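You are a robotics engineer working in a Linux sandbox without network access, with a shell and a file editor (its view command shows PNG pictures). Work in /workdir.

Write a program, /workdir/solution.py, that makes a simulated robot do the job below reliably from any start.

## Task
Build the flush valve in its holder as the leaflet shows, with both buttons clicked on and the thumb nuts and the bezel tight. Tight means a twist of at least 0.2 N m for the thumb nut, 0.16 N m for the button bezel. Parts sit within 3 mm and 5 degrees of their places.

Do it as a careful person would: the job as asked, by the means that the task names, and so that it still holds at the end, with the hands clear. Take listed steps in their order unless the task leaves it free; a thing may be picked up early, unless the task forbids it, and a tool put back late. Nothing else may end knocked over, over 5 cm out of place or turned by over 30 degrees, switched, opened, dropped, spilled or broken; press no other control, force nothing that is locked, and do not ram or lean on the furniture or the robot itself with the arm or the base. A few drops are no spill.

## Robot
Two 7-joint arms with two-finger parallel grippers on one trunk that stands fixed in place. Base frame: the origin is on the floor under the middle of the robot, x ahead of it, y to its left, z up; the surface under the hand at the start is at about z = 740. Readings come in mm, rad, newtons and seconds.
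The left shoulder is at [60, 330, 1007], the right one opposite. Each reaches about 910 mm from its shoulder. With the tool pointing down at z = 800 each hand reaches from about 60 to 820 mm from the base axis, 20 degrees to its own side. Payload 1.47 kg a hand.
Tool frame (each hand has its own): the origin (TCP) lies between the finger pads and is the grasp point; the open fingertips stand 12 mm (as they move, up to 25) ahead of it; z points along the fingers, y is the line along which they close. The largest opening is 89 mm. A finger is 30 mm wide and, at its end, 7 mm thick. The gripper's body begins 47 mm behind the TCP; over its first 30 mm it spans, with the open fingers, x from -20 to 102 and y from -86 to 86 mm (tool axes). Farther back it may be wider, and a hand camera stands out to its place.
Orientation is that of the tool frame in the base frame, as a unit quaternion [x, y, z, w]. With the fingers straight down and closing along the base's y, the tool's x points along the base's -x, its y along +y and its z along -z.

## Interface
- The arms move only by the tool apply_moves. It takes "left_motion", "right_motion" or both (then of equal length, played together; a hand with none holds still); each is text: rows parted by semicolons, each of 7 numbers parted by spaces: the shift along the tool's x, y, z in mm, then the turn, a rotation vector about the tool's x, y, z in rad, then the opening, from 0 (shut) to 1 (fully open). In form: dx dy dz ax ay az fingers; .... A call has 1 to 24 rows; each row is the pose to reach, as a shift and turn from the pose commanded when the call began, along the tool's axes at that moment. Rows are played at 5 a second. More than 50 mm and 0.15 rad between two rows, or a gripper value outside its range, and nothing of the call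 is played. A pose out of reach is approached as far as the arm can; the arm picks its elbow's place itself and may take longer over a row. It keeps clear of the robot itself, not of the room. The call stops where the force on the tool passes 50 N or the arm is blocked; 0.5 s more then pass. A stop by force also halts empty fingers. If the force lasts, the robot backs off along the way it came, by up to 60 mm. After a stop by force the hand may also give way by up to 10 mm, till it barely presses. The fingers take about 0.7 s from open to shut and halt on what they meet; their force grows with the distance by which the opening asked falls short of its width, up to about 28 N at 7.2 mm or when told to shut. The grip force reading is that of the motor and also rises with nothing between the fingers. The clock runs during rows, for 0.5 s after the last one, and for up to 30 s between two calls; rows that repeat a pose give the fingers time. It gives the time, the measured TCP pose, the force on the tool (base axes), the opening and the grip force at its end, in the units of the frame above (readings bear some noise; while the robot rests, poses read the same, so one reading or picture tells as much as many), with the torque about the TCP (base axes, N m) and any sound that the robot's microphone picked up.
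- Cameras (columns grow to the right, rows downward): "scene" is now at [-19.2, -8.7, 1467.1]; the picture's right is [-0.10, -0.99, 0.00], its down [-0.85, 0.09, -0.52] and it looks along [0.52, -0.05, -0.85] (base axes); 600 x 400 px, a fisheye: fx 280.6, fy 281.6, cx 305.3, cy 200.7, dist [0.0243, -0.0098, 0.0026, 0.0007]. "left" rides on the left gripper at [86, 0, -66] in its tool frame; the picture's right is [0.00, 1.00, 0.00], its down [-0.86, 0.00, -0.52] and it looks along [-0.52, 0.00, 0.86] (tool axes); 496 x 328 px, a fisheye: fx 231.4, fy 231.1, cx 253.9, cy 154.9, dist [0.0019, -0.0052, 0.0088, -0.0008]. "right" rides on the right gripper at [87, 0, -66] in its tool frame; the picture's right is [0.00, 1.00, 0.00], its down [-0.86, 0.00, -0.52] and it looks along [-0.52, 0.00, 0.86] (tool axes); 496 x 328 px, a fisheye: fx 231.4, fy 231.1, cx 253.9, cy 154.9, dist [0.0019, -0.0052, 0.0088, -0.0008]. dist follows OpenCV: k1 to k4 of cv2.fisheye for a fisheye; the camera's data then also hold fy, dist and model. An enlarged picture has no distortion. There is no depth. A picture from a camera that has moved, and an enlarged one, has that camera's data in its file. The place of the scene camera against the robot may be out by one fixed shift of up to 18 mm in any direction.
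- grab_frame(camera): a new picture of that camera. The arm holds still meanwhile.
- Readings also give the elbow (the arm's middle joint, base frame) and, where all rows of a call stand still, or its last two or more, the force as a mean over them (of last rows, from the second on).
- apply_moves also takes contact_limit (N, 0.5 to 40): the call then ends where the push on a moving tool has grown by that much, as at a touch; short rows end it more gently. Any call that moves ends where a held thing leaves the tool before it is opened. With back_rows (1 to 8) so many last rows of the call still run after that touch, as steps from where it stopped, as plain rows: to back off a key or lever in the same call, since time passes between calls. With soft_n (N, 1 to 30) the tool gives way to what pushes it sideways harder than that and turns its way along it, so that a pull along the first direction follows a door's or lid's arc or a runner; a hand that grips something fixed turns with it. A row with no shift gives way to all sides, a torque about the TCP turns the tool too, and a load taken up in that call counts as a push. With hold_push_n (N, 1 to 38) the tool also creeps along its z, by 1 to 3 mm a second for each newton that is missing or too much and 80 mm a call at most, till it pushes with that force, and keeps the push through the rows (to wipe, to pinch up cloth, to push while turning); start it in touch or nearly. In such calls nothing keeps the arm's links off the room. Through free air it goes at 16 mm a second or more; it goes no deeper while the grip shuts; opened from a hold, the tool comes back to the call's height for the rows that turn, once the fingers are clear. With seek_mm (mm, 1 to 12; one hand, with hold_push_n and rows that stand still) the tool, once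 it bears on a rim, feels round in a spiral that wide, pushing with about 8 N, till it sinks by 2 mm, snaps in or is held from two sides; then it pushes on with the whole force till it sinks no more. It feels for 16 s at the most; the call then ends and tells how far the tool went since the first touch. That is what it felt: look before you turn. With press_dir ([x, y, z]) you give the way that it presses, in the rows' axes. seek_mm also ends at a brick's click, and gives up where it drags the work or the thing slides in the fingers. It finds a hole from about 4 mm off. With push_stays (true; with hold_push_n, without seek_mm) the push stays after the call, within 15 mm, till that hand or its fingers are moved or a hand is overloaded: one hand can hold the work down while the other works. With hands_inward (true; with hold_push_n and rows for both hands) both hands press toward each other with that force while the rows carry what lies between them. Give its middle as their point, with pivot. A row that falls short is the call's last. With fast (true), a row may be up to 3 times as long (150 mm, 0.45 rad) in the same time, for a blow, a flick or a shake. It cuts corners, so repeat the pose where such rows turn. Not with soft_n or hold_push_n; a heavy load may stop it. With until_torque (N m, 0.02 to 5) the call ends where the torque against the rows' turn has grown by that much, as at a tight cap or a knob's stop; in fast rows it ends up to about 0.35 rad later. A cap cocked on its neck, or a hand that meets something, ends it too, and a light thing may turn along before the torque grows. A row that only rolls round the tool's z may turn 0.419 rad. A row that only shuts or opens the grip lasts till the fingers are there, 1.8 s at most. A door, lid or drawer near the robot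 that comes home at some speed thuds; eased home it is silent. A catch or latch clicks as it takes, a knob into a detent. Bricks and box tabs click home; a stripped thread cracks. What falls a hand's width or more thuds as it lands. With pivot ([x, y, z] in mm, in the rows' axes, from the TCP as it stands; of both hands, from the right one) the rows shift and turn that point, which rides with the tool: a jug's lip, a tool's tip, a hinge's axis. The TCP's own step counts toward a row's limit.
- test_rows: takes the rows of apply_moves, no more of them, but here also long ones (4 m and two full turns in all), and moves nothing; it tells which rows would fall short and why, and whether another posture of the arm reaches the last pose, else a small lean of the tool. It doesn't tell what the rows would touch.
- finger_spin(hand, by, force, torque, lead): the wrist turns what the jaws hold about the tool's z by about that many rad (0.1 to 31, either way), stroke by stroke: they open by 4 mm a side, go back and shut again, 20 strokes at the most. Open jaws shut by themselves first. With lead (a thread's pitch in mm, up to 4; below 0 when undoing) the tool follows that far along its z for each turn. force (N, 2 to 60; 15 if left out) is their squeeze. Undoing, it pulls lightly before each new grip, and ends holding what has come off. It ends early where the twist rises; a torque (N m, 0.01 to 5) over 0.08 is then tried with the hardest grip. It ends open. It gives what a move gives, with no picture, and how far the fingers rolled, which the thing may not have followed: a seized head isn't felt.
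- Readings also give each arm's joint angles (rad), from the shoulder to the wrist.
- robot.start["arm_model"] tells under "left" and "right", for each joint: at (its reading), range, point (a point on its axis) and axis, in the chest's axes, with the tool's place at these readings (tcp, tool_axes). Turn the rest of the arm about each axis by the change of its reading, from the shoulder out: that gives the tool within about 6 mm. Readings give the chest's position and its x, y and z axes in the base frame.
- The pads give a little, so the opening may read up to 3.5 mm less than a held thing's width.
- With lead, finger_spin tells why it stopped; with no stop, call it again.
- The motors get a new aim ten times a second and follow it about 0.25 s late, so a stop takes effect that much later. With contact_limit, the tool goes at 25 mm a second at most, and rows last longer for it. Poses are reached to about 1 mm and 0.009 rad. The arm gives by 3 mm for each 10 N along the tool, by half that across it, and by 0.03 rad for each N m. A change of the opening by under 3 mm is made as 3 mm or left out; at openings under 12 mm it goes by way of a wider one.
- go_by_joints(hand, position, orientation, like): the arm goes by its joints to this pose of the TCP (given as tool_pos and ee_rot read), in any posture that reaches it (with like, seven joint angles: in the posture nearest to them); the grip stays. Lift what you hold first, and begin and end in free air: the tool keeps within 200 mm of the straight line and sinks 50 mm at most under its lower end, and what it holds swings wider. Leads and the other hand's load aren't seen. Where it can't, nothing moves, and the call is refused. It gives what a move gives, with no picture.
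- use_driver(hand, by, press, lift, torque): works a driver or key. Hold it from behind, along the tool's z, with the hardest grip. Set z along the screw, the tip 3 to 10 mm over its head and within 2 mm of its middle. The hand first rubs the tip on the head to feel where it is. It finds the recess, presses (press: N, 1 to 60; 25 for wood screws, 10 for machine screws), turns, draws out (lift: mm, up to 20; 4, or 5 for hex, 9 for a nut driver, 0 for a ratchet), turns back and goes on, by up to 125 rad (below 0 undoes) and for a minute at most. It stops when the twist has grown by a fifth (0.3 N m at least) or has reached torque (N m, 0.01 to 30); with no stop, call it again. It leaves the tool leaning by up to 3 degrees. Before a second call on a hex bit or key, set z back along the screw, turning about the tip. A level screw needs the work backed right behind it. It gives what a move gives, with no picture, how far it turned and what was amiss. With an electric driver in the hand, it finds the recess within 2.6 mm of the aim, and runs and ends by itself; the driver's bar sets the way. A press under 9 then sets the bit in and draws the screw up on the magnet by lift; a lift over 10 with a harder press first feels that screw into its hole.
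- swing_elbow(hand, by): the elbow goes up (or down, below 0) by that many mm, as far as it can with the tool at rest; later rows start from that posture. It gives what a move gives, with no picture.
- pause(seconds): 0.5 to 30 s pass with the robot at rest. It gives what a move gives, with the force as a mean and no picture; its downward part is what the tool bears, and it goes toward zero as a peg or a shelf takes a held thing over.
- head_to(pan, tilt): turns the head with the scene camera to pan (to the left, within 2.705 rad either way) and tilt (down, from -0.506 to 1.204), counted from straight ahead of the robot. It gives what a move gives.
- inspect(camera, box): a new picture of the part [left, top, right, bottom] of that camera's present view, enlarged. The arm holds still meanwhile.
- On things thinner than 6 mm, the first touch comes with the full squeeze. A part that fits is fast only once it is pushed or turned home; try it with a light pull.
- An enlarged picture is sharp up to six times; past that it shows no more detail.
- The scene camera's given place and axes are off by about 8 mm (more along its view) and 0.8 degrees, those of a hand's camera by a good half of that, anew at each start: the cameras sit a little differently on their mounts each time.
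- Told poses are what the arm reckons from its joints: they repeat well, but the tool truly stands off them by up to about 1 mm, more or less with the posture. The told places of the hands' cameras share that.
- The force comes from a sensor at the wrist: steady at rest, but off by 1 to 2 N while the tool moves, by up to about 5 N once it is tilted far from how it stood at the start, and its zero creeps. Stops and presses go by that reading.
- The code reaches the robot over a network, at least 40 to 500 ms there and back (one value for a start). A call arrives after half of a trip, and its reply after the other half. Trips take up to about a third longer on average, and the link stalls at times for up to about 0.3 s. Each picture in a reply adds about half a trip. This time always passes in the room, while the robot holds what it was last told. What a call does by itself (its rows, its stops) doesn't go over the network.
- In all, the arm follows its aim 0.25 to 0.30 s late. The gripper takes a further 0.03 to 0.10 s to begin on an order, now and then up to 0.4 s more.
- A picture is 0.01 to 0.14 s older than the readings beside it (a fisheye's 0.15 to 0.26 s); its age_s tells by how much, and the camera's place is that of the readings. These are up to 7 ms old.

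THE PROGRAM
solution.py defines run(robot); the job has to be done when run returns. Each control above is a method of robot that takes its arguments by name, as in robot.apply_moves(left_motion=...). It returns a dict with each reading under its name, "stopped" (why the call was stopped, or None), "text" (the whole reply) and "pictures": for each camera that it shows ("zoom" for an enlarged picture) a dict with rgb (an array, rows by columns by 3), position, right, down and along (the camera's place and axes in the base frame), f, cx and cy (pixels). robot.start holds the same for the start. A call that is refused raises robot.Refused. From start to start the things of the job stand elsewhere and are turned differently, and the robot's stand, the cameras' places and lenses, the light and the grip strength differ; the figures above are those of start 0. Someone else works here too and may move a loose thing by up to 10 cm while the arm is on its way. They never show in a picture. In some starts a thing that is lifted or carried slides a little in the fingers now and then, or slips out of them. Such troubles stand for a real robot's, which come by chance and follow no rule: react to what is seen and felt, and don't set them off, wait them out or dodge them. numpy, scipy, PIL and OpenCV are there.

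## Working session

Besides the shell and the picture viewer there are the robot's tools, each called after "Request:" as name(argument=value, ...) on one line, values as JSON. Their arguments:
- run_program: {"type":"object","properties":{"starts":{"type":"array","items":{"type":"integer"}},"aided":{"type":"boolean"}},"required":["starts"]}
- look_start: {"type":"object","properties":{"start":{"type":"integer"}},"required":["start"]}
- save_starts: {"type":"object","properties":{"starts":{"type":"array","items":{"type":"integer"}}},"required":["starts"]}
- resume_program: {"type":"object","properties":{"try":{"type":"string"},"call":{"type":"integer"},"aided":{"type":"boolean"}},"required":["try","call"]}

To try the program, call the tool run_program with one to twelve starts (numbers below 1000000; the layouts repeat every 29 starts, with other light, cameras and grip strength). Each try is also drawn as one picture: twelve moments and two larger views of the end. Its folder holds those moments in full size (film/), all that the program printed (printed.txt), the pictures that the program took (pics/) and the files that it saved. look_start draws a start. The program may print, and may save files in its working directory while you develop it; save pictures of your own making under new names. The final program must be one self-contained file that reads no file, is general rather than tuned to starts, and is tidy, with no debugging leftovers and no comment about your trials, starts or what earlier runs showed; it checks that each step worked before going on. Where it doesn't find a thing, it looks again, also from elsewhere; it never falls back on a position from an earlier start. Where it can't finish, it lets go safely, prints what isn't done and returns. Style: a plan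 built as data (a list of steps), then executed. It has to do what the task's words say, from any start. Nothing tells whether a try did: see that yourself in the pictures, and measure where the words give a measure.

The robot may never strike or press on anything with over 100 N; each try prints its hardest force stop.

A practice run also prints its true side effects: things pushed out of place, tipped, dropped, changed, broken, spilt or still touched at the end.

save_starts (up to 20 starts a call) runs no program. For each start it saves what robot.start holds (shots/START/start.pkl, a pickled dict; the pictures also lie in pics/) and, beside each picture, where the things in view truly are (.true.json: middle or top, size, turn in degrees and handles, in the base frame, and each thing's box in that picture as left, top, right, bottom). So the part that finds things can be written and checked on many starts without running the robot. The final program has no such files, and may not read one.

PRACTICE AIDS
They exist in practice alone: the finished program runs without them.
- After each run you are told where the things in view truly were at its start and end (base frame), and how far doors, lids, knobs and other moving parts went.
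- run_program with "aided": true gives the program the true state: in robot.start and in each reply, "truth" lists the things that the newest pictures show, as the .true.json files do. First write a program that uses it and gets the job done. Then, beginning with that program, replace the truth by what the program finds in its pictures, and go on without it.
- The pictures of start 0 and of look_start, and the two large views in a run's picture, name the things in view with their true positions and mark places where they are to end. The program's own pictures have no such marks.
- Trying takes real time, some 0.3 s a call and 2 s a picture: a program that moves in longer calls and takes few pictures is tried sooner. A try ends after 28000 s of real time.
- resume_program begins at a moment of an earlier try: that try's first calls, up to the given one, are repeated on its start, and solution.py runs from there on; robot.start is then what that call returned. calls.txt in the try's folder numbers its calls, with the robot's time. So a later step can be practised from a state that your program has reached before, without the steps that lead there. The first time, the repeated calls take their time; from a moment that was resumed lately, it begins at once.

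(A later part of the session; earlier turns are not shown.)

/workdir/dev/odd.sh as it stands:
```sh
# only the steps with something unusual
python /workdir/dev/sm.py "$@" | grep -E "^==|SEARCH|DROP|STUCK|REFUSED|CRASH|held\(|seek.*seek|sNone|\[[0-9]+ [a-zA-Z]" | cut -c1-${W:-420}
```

View /tmp/t.png

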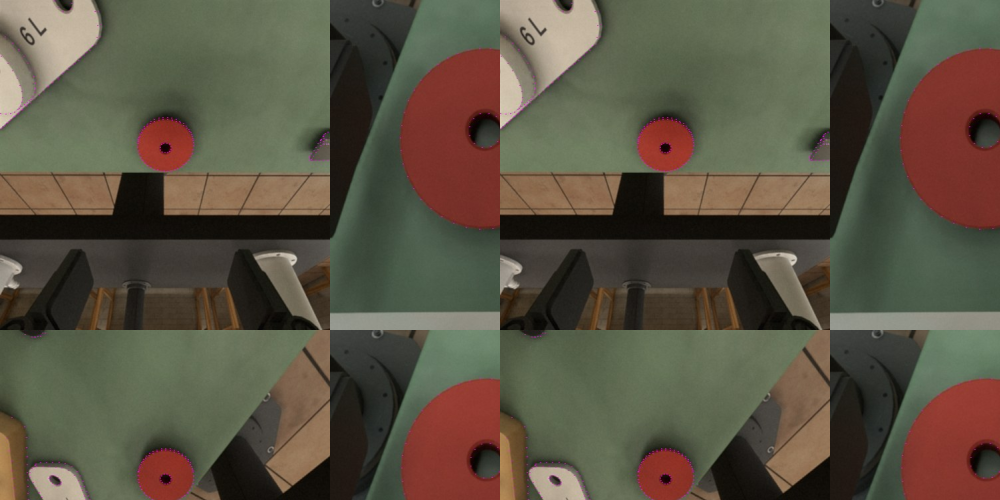

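Request:
run_program(starts=[29,35,41,42,43,18,34,30,32,33], aided=true)

```text
start 29: the program ran to its end; ended at 1495 s after 793 calls; force stops 0; side effects: none; picture: runs/048_start29/film.png
truly, at the start (base frame, mm): valve seal middle [436.0, 218.0, 748.0], turned 138.0 degrees; overflow tube middle [662.0, 234.0, 789.0], turned -7.0 degrees; large float middle [573.0, 275.0, 753.0], turned 86.0 degrees; float collar middle [553.0, 161.0, 747.0], turned 123.0 degrees; small float middle [724.0, 34.0, 751.0], turned 97.0 degrees; float collar middle [578.0, 351.0, 747.0], turned 17.0 degrees; column spacer middle [683.0, 101.0, 790.0], turned -64.0 degrees; push rod middle [565.0, -266.0, 763.0], turned -90.0 degrees; column spacer middle [683.0, -153.0, 790.0], turned 174.0 degrees; push rod middle [565.0, -314.0, 763.0], turned -90.0 degrees; valve bridge middle [496.0, -42.0, 755.0], turned -99.0 degrees; thumb nut middle [631.0, -218.0, 747.0], turned -66.0 degrees; thumb nut middle [734.0, -110.0, 747.0], turned -101.0 degrees; small flush button middle [512.0, -218.0, 749.0], turned -94.0 degrees; large flush button middle [496.0, -333.0, 752.0], turned 127.0 degrees; button bezel middle [704.0, -394.0, 756.0], turned 129.0 degrees
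truly, at the end (base frame, mm): valve seal middle [595.0, 0.0, 790.0], turned 123.0 degrees; overflow tube middle [595.0, 1.0, 835.0], turned -20.0 degrees; large float middle [595.0, 0.0, 805.0], turned 58.0 degrees; float collar middle [595.0, 1.0, 825.0], turned 107.0 degrees; small float middle [595.0, 1.0, 844.0], turned 99.0 degrees; float collar middle [595.0, 1.0, 862.0], turned -13.0 degrees; column spacer middle [594.0, 62.0, 826.0], turned -58.0 degrees; push rod middle [595.0, 12.0, 907.0], turned -60.0 degrees; column spacer middle [596.0, -72.0, 826.0], turned -172.0 degrees; push rod middle [595.0, -12.0, 907.0], turned -28.0 degrees; valve bridge middle [595.0, -5.0, 891.0], turned -89.0 degrees; thumb nut middle [596.0, -72.0, 892.0], turned -63.0 degrees; thumb nut middle [594.0, 62.0, 892.0], turned -82.0 degrees; small flush button middle [595.0, 13.0, 919.0], turned -90.0 degrees; large flush button middle [595.0, -9.0, 919.0], turned -90.0 degrees; button bezel middle [595.0, 0.0, 912.0], turned 160.0 degrees

start 35: the program ran to its end; ended at 1749 s after 876 calls; force stops 0; side effects: none; picture: runs/048_start35/film.png
truly, at the start (base frame, mm): valve seal middle [632.0, 218.0, 748.0], turned 67.0 degrees; overflow tube middle [444.0, 387.0, 789.0], turned -170.0 degrees; large float middle [493.0, 215.0, 753.0], turned -59.0 degrees; float collar middle [739.0, 278.0, 747.0], turned 124.0 degrees; small float middle [569.0, 367.0, 751.0], turned 34.0 degrees; float collar middle [645.0, 134.0, 747.0], turned 14.0 degrees; column spacer middle [447.0, -196.0, 790.0], turned 149.0 degrees; push rod middle [565.0, -266.0, 763.0], turned -90.0 degrees; column spacer middle [726.0, -11.0, 790.0], turned -48.0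 degrees; push rod middle [565.0, -314.0, 763.0], turned -90.0 degrees; valve bridge middle [467.0, -75.0, 755.0], turned -119.0 degrees; thumb nut middle [471.0, -269.0, 747.0], turned 5.0 degrees; thumb nut middle [669.0, -265.0, 747.0], turned 39.0 degrees; small flush button middle [611.0, -275.0, 749.0], turned 46.0 degrees; large flush button middle [717.0, -90.0, 752.0], turned 104.0 degrees; button bezel middle [594.0, -159.0, 756.0], turned 89.0 degrees
truly, at the end (base frame, mm): valve seal middle [594.0, 1.0, 790.0], turned 37.0 degrees; overflow tube middle [595.0, 0.0, 835.0], turned 140.0 degrees; large float middle [595.0, 0.0, 805.0], turned -74.0 degrees; float collar middle [594.0, 1.0, 863.0], turned 124.0 degrees; small float middle [595.0, 0.0, 844.0], turned 4.0 degrees; float collar middle [595.0, -1.0, 826.0], turned 45.0 degrees; column spacer middle [447.0, -196.0, 790.0], turned 149.0 degrees; push rod middle [565.0, -266.0, 763.0], turned -90.0 degrees; column spacer middle [668.0, 21.0, 770.0], turned -120.0 degrees; push rod middle [565.0, -314.0, 763.0], turned -90.0 degrees; valve bridge middle [467.0, -75.0, 755.0], turned -119.0 degrees; thumb nut middle [471.0, -269.0, 747.0], turned 5.0 degrees; thumb nut middle [669.0, -265.0, 747.0], turned 39.0 degrees; small flush button middle [611.0, -275.0, 749.0], turned 46.0 degrees; large flush button middle [717.0, -90.0, 752.0], turned 104.0 degrees; button bezel middle [594.0, -159.0, 756.0], turned 89.0 degrees
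stopped: too much went wrong in trying to put a spacer on its column

start 41: the program ran to its end; ended at 1574 s after 826 calls; force stops 0; side effects: none; picture: runs/048_start41/film.png
truly, at the start (base frame, mm): valve seal middle [566.0, 153.0, 748.0], turned -26.0 degrees; overflow tube middle [776.0, 29.0, 789.0], turned -155.0 degrees; large float middle [655.0, 246.0, 753.0], turned 114.0 degrees; float collar middle [458.0, 152.0, 747.0], turned 168.0 degrees; small float middle [475.0, 235.0, 751.0], turned 122.0 degrees; float collar middle [618.0, 324.0, 747.0], turned 142.0 degrees; column spacer middle [512.0, -244.0, 790.0], turned 153.0 degrees; push rod middle [565.0, -266.0, 763.0], turned -90.0 degrees; column spacer middle [560.0, -136.0, 790.0], turned -114.0 degrees; valve bridge middle [434.0, 11.0, 755.0], turned 106.0 degrees; thumb nut middle [430.0, -117.0, 747.0], turned -71.0 degrees; thumb nut middle [616.0, -230.0, 747.0], turned 161.0 degrees; small flush button middle [411.0, -298.0, 749.0], turned 86.0 degrees; large flush button middle [839.0, -301.0, 752.0], turned 178.0 degrees; button bezel middle [762.0, -270.0, 756.0], turned -78.0 degrees; valve base middle [595.0, -5.0, 822.0], turned -90.0 degrees
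truly, at the end (base frame, mm): valve seal middle [594.0, 1.0, 790.0], turned -36.0 degrees; overflow tube middle [595.0, 0.0, 835.0], turned -151.0 degrees; large float middle [595.0, 0.0, 805.0], turned -168.0 degrees; float collar middle [595.0, 0.0, 825.0], turned 163.0 degrees; small float middle [594.0, 0.0, 844.0], turned 107.0 degrees; float collar middle [594.0, 0.0, 862.0], turned 75.0 degrees; column spacer middle [596.0, -72.0, 826.0], turned 156.0 degrees; push rod middle [595.0, 12.0, 907.0], turned -59.0 degrees; column spacer middle [594.0, 62.0, 826.0], turned -92.0 degrees; valve bridge middle [595.0, -5.0, 891.0], turned -90.0 degrees; thumb nut middle [594.0, 62.0, 892.0], turned -65.0 degrees; thumb nut middle [596.0, -72.0, 892.0], turned 164.0 degrees; small flush button middle [595.0, 12.0, 919.0], turned -89.0 degrees; large flush button middle [595.0, -10.0, 919.0], turned -89.0 degrees; button bezel middle [595.0, 0.0, 912.0], turned -45.0 degrees

start 42: the program ran to its end; ended at 1654 s after 950 calls; force stops 0; side effects: none; picture: runs/048_start42/film.png
truly, at the start (base frame, mm): valve seal middle [508.0, 57.0, 748.0], turned -106.0 degrees; overflow tube middle [578.0, 333.0, 789.0], turned 82.0 degrees; large float middle [516.0, 144.0, 753.0], turned 170.0 degrees; float collar middle [708.0, -8.0, 747.0], turned 60.0 degrees; small float middle [600.0, 94.0, 751.0], turned 131.0 degrees; float collar middle [611.0, 241.0, 747.0], turned 16.0 degrees; column spacer middle [689.0, -116.0, 790.0], turned 76.0 degrees; push rod middle [565.0, -316.0, 763.0], turned -90.0 degrees; column spacer middle [793.0, -255.0, 790.0], turned 17.0 degrees; push rod middle [565.0, -364.0, 763.0], turned -90.0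 degrees; valve bridge middle [427.0, 10.0, 755.0], turned -92.0 degrees; thumb nut middle [559.0, -242.0, 747.0], turned 150.0 degrees; thumb nut middle [599.0, -430.0, 747.0], turned 54.0 degrees; small flush button middle [721.0, -213.0, 749.0], turned 114.0 degrees; large flush button middle [592.0, -186.0, 752.0], turned 92.0 degrees; button bezel middle [507.0, -411.0, 756.0], turned 110.0 degrees
truly, at the end (base frame, mm): valve seal middle [595.0, -50.0, 790.0], turned -74.0 degrees; overflow tube middle [595.0, -50.0, 835.0], turned 53.0 degrees; large float middle [595.0, -51.0, 805.0], turned 157.0 degrees; float collar middle [595.0, -50.0, 825.0], turned 77.0 degrees; small float middle [594.0, -51.0, 844.0], turned 118.0 degrees; float collar middle [595.0, -50.0, 862.0], turned -13.0 degrees; column spacer middle [596.0, -123.0, 826.0], turned -105.0 degrees; push rod middle [595.0, -39.0, 907.0], turned -61.0 degrees; column spacer middle [594.0, 12.0, 826.0], turned 48.0 degrees; push rod middle [595.0, -63.0, 907.0], turned -15.0 degrees; valve bridge middle [595.0, -56.0, 891.0], turned -89.0 degrees; thumb nut middle [594.0, 12.0, 892.0], turned 96.0 degrees; thumb nut middle [596.0, -122.0, 892.0], turned 72.0 degrees; small flush button middle [595.0, -38.0, 919.0], turned -89.0 degrees; large flush button middle [595.0, -60.0, 919.0], turned -89.0 degrees; button bezel middle [595.0, -51.0, 912.0], turned 158.0 degrees

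start 43: the program ran to its end; ended at 1469 s after 770 calls; force stops 0; side effects: none; picture: runs/048_start43/film.png
truly, at the start (base frame, mm): valve seal middle [365.0, 110.0, 748.0], turned -58.0 degrees; overflow tube middle [489.0, 220.0, 789.0], turned -32.0 degrees; large float middle [460.0, 369.0, 753.0], turned -77.0 degrees; float collar middle [631.0, 97.0, 747.0], turned -180.0 degrees; small float middle [549.0, 309.0, 751.0], turned 166.0 degrees; float collar middle [660.0, 14.0, 747.0], turned -154.0 degrees; column spacer middle [592.0, -143.0, 790.0], turned -146.0 degrees; push rod middle [515.0, -216.0, 763.0], turned -90.0 degrees; column spacer middle [656.0, -74.0, 790.0], turned 98.0 degrees; push rod middle [515.0, -264.0, 763.0], turned -90.0 degrees; valve bridge middle [450.0, -44.0, 755.0], turned -100.0 degrees; thumb nut middle [471.0, 135.0, 747.0], turned 40.0 degrees; thumb nut middle [377.0, -37.0, 747.0], turned 155.0 degrees; small flush button middle [457.0, -333.0, 749.0], turned -86.0 degrees; large flush button middle [427.0, -210.0, 752.0], turned -135.0 degrees; button bezel middle [694.0, -391.0, 756.0], turned 125.0 degrees
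truly, at the end (base frame, mm): valve seal middle [545.0, 49.0, 790.0], turned -66.0 degrees; overflow tube middle [546.0, 49.0, 835.0], turned -48.0 degrees; large float middle [546.0, 49.0, 805.0], turned -108.0 degrees; float collar middle [546.0, 49.0, 826.0], turned 152.0 degrees; small float middle [546.0, 49.0, 844.0], turned 138.0 degrees; float collar middle [546.0, 49.0, 863.0], turned -151.0 degrees; column spacer middle [546.0, -23.0, 826.0], turned -133.0 degrees; push rod middle [546.0, 61.0, 907.0], turned -58.0 degrees; column spacer middle [544.0, 111.0, 826.0], turned 116.0 degrees; push rod middle [546.0, 37.0, 907.0], turned -27.0 degrees; valve bridge middle [546.0, 44.0, 891.0], turned -89.0 degrees; thumb nut middle [544.0, 111.0, 892.0], turned -97.0 degrees; thumb nut middle [546.0, -23.0, 892.0], turned 141.0 degrees; small flush button middle [545.0, 62.0, 919.0], turned -89.0 degrees; large flush button middle [546.0, 40.0, 919.0], turned -90.0 degrees; button bezel middle [546.0, 49.0, 912.0], turned 170.0 degrees

start 18: the program ran to its end; ended at 1481 s after 799 calls; force stops 0; side effects: none; picture: runs/048_start18/film.png
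truly, at the start (base frame, mm): valve seal middle [330.0, 425.0, 748.0], turned -31.0 degrees; overflow tube middle [542.0, 132.0, 789.0], turned 143.0 degrees; large float middle [472.0, 307.0, 753.0], turned -143.0 degrees; float collar middle [325.0, 248.0, 747.0], turned -11.0 degrees; small float middle [478.0, 434.0, 751.0], turned -153.0 degrees; float collar middle [577.0, 235.0, 747.0], turned 41.0 degrees; column spacer middle [567.0, -213.0, 790.0], turned 170.0 degrees; push rod middle [415.0, -116.0, 763.0], turned -90.0 degrees; column spacer middle [559.0, -63.0, 790.0], turned 111.0 degrees; push rod middle [415.0, -164.0, 763.0], turned -90.0 degrees; valve bridge middle [325.0, 103.0, 755.0], turned -127.0 degrees; thumb nut middle [461.0, -15.0, 747.0], turned 65.0 degrees; thumb nut middle [650.0, 110.0, 747.0], turned 69.0 degrees; small flush button middle [334.0, -166.0, 749.0], turned 156.0 degrees; large flush button middle [327.0, -30.0, 752.0], turned 59.0 degrees; button bezel middle [433.0, -285.0, 756.0], turned 70.0 degrees
truly, at the end (base frame, mm): valve seal middle [444.0, 149.0, 790.0], turned -114.0 degrees; overflow tube middle [444.0, 149.0, 835.0], turned 145.0 degrees; large float middle [445.0, 150.0, 805.0], turned -141.0 degrees; float collar middle [444.0, 150.0, 825.0], turned -24.0 degrees; small float middle [445.0, 150.0, 844.0], turned -179.0 degrees; float collar middle [445.0, 149.0, 862.0], turned 16.0 degrees; column spacer middle [446.0, 77.0, 826.0], turned -158.0 degrees; push rod middle [445.0, 162.0, 907.0], turned -60.0 degrees; column spacer middle [443.0, 212.0, 826.0], turned 139.0 degrees; push rod middle [445.0, 138.0, 907.0], turned -46.0 degrees; valve bridge middle [445.0, 145.0, 891.0], turned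 -89.0 degrees; thumb nut middle [444.0, 212.0, 892.0], turned 67.0 degrees; thumb nut middle [446.0, 78.0, 892.0], turned 43.0 degrees; small flush button middle [444.0, 162.0, 919.0], turned -90.0 degrees; large flush button middle [445.0, 140.0, 919.0], turned -90.0 degrees; button bezel middle [445.0, 150.0, 912.0], turned 117.0 degrees

start 34: the program ran to its end; ended at 1462 s after 795 calls; force stops 0; side effects: none; picture: runs/048_start34/film.png
truly, at the start (base frame, mm): valve seal middle [531.0, 480.0, 748.0], turned 168.0 degrees; overflow tube middle [494.0, 259.0, 789.0], turned -74.0 degrees; large float middle [413.0, 441.0, 753.0], turned 0.0 degrees; float collar middle [632.0, 472.0, 747.0], turned 88.0 degrees; small float middle [606.0, 349.0, 751.0], turned 124.0 degrees; float collar middle [759.0, 368.0, 747.0], turned 62.0 degrees; column spacer middle [506.0, -106.0, 790.0], turned -65.0 degrees; push rod middle [565.0, -166.0, 763.0], turned -90.0 degrees; column spacer middle [656.0, -251.0, 790.0], turned 121.0 degrees; push rod middle [565.0, -214.0, 763.0], turned -90.0 degrees; valve bridge middle [466.0, 55.0, 755.0], turned -62.0 degrees; thumb nut middle [831.0, -113.0, 747.0], turned -80.0 degrees; thumb nut middle [731.0, 215.0, 747.0], turned -119.0 degrees; small flush button middle [511.0, -266.0, 749.0], turned 20.0 degrees; large flush button middle [454.0, -235.0, 752.0], turned -82.0 degrees; button bezel middle [728.0, 12.0, 756.0], turned -116.0 degrees
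truly, at the end (base frame, mm): valve seal middle [595.0, 100.0, 790.0], turned 122.0 degrees; overflow tube middle [595.0, 99.0, 835.0], turned -87.0 degrees; large float middle [595.0, 99.0, 805.0], turned -44.0 degrees; float collar middle [594.0, 98.0, 862.0], turned 62.0 degrees; small float middle [595.0, 98.0, 844.0], turned 96.0 degrees; float collar middle [595.0, 99.0, 825.0], turned 33.0 degrees; column spacer middle [595.0, 161.0, 826.0], turned -37.0 degrees; push rod middle [595.0, 111.0, 907.0], turned -57.0 degrees; column spacer middle [594.0, 28.0, 826.0], turned 147.0 degrees; push rod middle [595.0, 87.0, 907.0], turned -88.0 degrees; valve bridge middle [595.0, 94.0, 891.0], turned -90.0 degrees; thumb nut middle [595.0, 27.0, 892.0], turned -78.0 degrees; thumb nut middle [595.0, 161.0, 892.0], turned -170.0 degrees; small flush button middle [595.0, 111.0, 919.0], turned -91.0 degrees; large flush button middle [595.0, 90.0, 919.0], turned -91.0 degrees; button bezel middle [595.0, 99.0, 912.0], turned -114.0 degrees

start 30: the program ran to its end; ended at 1547 s after 825 calls; force stops 0; side effects: none; picture: runs/048_start30/film.png
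truly, at the start (base frame, mm): valve seal middle [526.0, 300.0, 748.0], turned -134.0 degrees; overflow tube middle [783.0, 192.0, 789.0], turned 77.0 degrees; large float middle [670.0, 257.0, 753.0], turned 144.0 degrees; float collar middle [751.0, 389.0, 747.0], turned 13.0 degrees; small float middle [586.0, 411.0, 751.0], turned 132.0 degrees; float collar middle [479.0, 396.0, 747.0], turned -159.0 degrees; column spacer middle [447.0, -70.0, 790.0], turned -84.0 degrees; push rod middle [565.0, -166.0, 763.0], turned -90.0 degrees; column spacer middle [700.0, 73.0, 790.0], turned 35.0 degrees; push rod middle [565.0, -214.0, 763.0], turned -90.0 degrees; valve bridge middle [461.0, 165.0, 755.0], turned 32.0 degrees; thumb nut middle [496.0, -140.0, 747.0], turned -173.0 degrees; thumb nut middle [683.0, -293.0, 747.0], turned -156.0 degrees; small flush button middle [703.0, -116.0, 749.0], turned 86.0 degrees; large flush button middle [556.0, -313.0, 752.0], turned 172.0 degrees; button bezel middle [525.0, -55.0, 756.0], turned 163.0 degrees
truly, at the end (base frame, mm): valve seal middle [594.0, 101.0, 790.0], turned -159.0 degrees; overflow tube middle [594.0, 100.0, 835.0], turned 64.0 degrees; large float middle [594.0, 100.0, 805.0], turned 131.0 degrees; small float middle [595.0, 100.0, 844.0], turned 106.0 degrees; float collar middle [594.0, 100.0, 825.0], turned 173.0 degrees; column spacer middle [596.0, 29.0, 826.0], turned -81.0 degrees; push rod middle [594.0, 112.0, 907.0], turned -61.0 degrees; column spacer middle [593.0, 162.0, 826.0], turned 47.0 degrees; push rod middle [595.0, 88.0, 907.0], turned -89.0 degrees; valve bridge middle [594.0, 95.0, 891.0], turned -89.0 degrees; thumb nut middle [594.0, 163.0, 892.0], turned -171.0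 degrees; thumb nut middle [596.0, 29.0, 892.0], turned -140.0 degrees; small flush button middle [594.0, 112.0, 919.0], turned -92.0 degrees; large flush button middle [594.0, 91.0, 919.0], turned -90.0 degrees; button bezel middle [594.0, 100.0, 912.0], turned -165.0 degrees

start 32: the program ran to its end; ended at 1552 s after 800 calls; force stops 0; side effects: none; picture: runs/048_start32/film.png
truly, at the start (base frame, mm): valve seal middle [428.0, 431.0, 748.0], turned 40.0 degrees; overflow tube middle [660.0, 176.0, 789.0], turned 142.0 degrees; large float middle [561.0, 539.0, 753.0], turned 163.0 degrees; float collar middle [423.0, 113.0, 747.0], turned 140.0 degrees; small float middle [602.0, 428.0, 751.0], turned 108.0 degrees; float collar middle [627.0, 265.0, 747.0], turned -5.0 degrees; column spacer middle [795.0, -112.0, 790.0], turned -12.0 degrees; push rod middle [515.0, -116.0, 763.0], turned -90.0 degrees; column spacer middle [690.0, 64.0, 790.0], turned 80.0 degrees; push rod middle [515.0, -164.0, 763.0], turned -90.0 degrees; valve bridge middle [430.0, 258.0, 755.0], turned -90.0 degrees; thumb nut middle [735.0, -255.0, 747.0], turned 47.0 degrees; thumb nut middle [365.0, 204.0, 747.0], turned -45.0 degrees; small flush button middle [396.0, -81.0, 749.0], turned 152.0 degrees; large flush button middle [587.0, -2.0, 752.0], turned 21.0 degrees; button bezel middle [509.0, -245.0, 756.0], turned -175.0 degrees
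truly, at the end (base frame, mm): valve seal middle [544.0, 150.0, 790.0], turned -5.0 degrees; overflow tube middle [545.0, 150.0, 835.0], turned 142.0 degrees; large float middle [545.0, 150.0, 805.0], turned 126.0 degrees; float collar middle [545.0, 150.0, 826.0], turned 143.0 degrees; small float middle [545.0, 150.0, 844.0], turned 79.0 degrees; float collar middle [545.0, 150.0, 863.0], turned -15.0 degrees; column spacer middle [545.0, 78.0, 826.0], turned 20.0 degrees; push rod middle [545.0, 161.0, 907.0], turned -46.0 degrees; column spacer middle [544.0, 211.0, 826.0], turned 108.0 degrees; push rod middle [544.0, 137.0, 907.0], turned -104.0 degrees; valve bridge middle [545.0, 144.0, 891.0], turned -89.0 degrees; thumb nut middle [546.0, 78.0, 892.0], turned 66.0 degrees; thumb nut middle [544.0, 212.0, 892.0], turned -71.0 degrees; small flush button middle [544.0, 162.0, 919.0], turned -89.0 degrees; large flush button middle [545.0, 140.0, 919.0], turned -89.0 degrees; button bezel middle [545.0, 149.0, 912.0], turned -142.0 degrees

start 33: the program ran to its end; ended at 1591 s after 805 calls; force stops 0; side effects: none; picture: runs/048_start33/film.png
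truly, at the start (base frame, mm): valve seal middle [582.0, 289.0, 748.0], turned -54.0 degrees; overflow tube middle [479.0, 427.0, 789.0], turned -122.0 degrees; large float middle [677.0, 400.0, 753.0], turned -38.0 degrees; float collar middle [439.0, 288.0, 747.0], turned -69.0 degrees; small float middle [530.0, 181.0, 751.0], turned 74.0 degrees; float collar middle [666.0, 281.0, 747.0], turned 6.0 degrees; column spacer middle [455.0, -290.0, 790.0], turned -123.0 degrees; push rod middle [565.0, -216.0, 763.0], turned -90.0 degrees; column spacer middle [718.0, -53.0, 790.0], turned 148.0 degrees; push rod middle [565.0, -264.0, 763.0], turned -90.0 degrees; valve bridge middle [482.0, 35.0, 755.0], turned 72.0 degrees; thumb nut middle [518.0, -84.0, 747.0], turned -163.0 degrees; thumb nut middle [644.0, 166.0, 747.0], turned -87.0 degrees; small flush button middle [524.0, -411.0, 749.0], turned -146.0 degrees; large flush button middle [590.0, -84.0, 752.0], turned -107.0 degrees; button bezel middle [710.0, -139.0, 756.0], turned -60.0 degrees
truly, at the end (base frame, mm): valve seal middle [595.0, 50.0, 790.0], turned -81.0 degrees; overflow tube middle [595.0, 50.0, 835.0], turned -166.0 degrees; large float middle [595.0, 50.0, 805.0], turned -53.0 degrees; float collar middle [595.0, 49.0, 862.0], turned -81.0 degrees; small float middle [595.0, 49.0, 844.0], turned 74.0 degrees; float collar middle [595.0, 49.0, 826.0], turned -22.0 degrees; column spacer middle [596.0, -22.0, 826.0], turned -84.0 degrees; push rod middle [595.0, 61.0, 907.0], turned -59.0 degrees; column spacer middle [594.0, 112.0, 826.0], turned 163.0 degrees; push rod middle [596.0, 37.0, 907.0], turned -30.0 degrees; valve bridge middle [595.0, 45.0, 891.0], turned -89.0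 degrees; thumb nut middle [596.0, -22.0, 892.0], turned 170.0 degrees; thumb nut middle [594.0, 112.0, 892.0], turned -68.0 degrees; small flush button middle [595.0, 62.0, 919.0], turned -89.0 degrees; large flush button middle [595.0, 40.0, 919.0], turned -90.0 degrees; button bezel middle [595.0, 50.0, 912.0], turned -43.0 degrees
```

```bash
cd /workdir && W=900 bash dev/odd.sh 048 | head -80
```

```text
== 048_start18
== 048_start29
== 048_start30
16@510: L15 held(535 r0.92 d5) seek ok s1.5/.94
== 048_start32
19@634: L0> L60> L0 seek seek ok s3.2/.99
== 048_start33
0@1: [43 PRINT buttons swapped -0.01]
1@44: [50 PRINT buttons swapped -0.30]
15@486: R0 held(511 r0.88 d4) seek ok s0.9/.94
== 048_start34
19@603: R0> L0> held(659 r0.96 d5) L60> L0 ok s2.8/.92
== 048_start35
0@1: [39 PRINT buttons swapped -0.25]
3@82: L0 held(104 r0.92 d16) ok s0.4/.94
8@257: [261 PRINT buttons swapped -0.38] L15 [275 the column spacer has slipped out of the fingers] sNone/.00 SEARCH(284) [308 PRINT examine [667.2  20.8 769.8] t69 r0.89] [308 PRINT no move column spacer] [313 PRINT no move column spacer] [321 PRINT drag True truth [668.0, 21.0, 770.0] y-120.0 t68 z737.] SEARCH(327) [340 PRINT examine [667.5  20.8 770.1] t68 r0.88] [340 PRINT no move column spacer] [346 PRINT no move column spacer] [354 PRINT drag True truth [668.0, 21.0, 770.0] y-120.0 t68 z737.] SEARCH(360) [373 PRINT examine [667.4  20.7 770.3] t68 r0.89] [373 PRINT no move column spacer] [379 PRINT no move column spacer] [387 PRINT drag True truth [668.0, 21.0, 770.0] y-120.0 t68 z737.] SEARCH(393) [406 PRINT examine [667.6  20.9 770.1] t69 r0.87] [406 PRINT no move column spacer] [415 PRINT no move column spacer] [423 PRINT drag True truth [668.0, 21.0, 770.0] y-120.0 t68 z737.] [4
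== 048_start41
7@228: L0 thud [249 the float collar has slipped out of the fingers] sNone/.00 SEARCH(258) L0 ok s1.1/.87
== 048_start42
2@42: L0 [58 the valve seal does not lie as it seemed to] SEARCH(59) R0 seek ok s-0.1/.94
8@283: R0 thud [304 the column spacer has slipped out of the fingers] sNone/.00 SEARCH(313) [340 PRINT examine [ 764.8 -165.6  753. ] t90 r0.72] R15> R15 ok s-0.8/.92
11@511: R0 [531 the thumb nut has slipped out of the fingers] thud sNone/.00 SEARCH(541) R15 ok s2.2/.98
== 048_start43
2@45: R0 seek seek ok s0.1/.96
11@375: SEARCH(381) R0 seek ok s0.1/.96
```

```bash
cd /workdir && ls && wc -l dev/src/* && cat dev/lg.sh dev/odd.sh
```

```text
dev
pics
runs
shots
solution.py
start0
    32 dev/src/10_head.py
   338 dev/src/20_geom.py
    87 dev/src/30_shapes.py
    41 dev/src/35_gripper.py
   468 dev/src/40_vision.py
   257 dev/src/50_arm.py
   182 dev/src/60_table.py
   296 dev/src/70_planner.py
   365 dev/src/80_job.py
   254 dev/src/90_plan.py
  2320 total
awk -v a=$2 -v b=$3 '$1>=a && $1<=b' /workdir/runs/$1/log.txt | grep -v test_rows | sed 's/flush button//; s/apply_moves//; s/^ *\([0-9]*\) *[0-9]* */\1 /; s/  */ /g; s/\.0,/,/g; s/.press_dir.: \[[^]]*\]//' | cut -c1-${W:-170}
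# only the steps with something unusual
python /workdir/dev/sm.py "$@" | grep -E "^==|SEARCH|DROP|STUCK|REFUSED|CRASH|held\(|seek.*seek|sNone|\[[0-9]+ [a-zA-Z]" | cut -c1-${W:-420}
```

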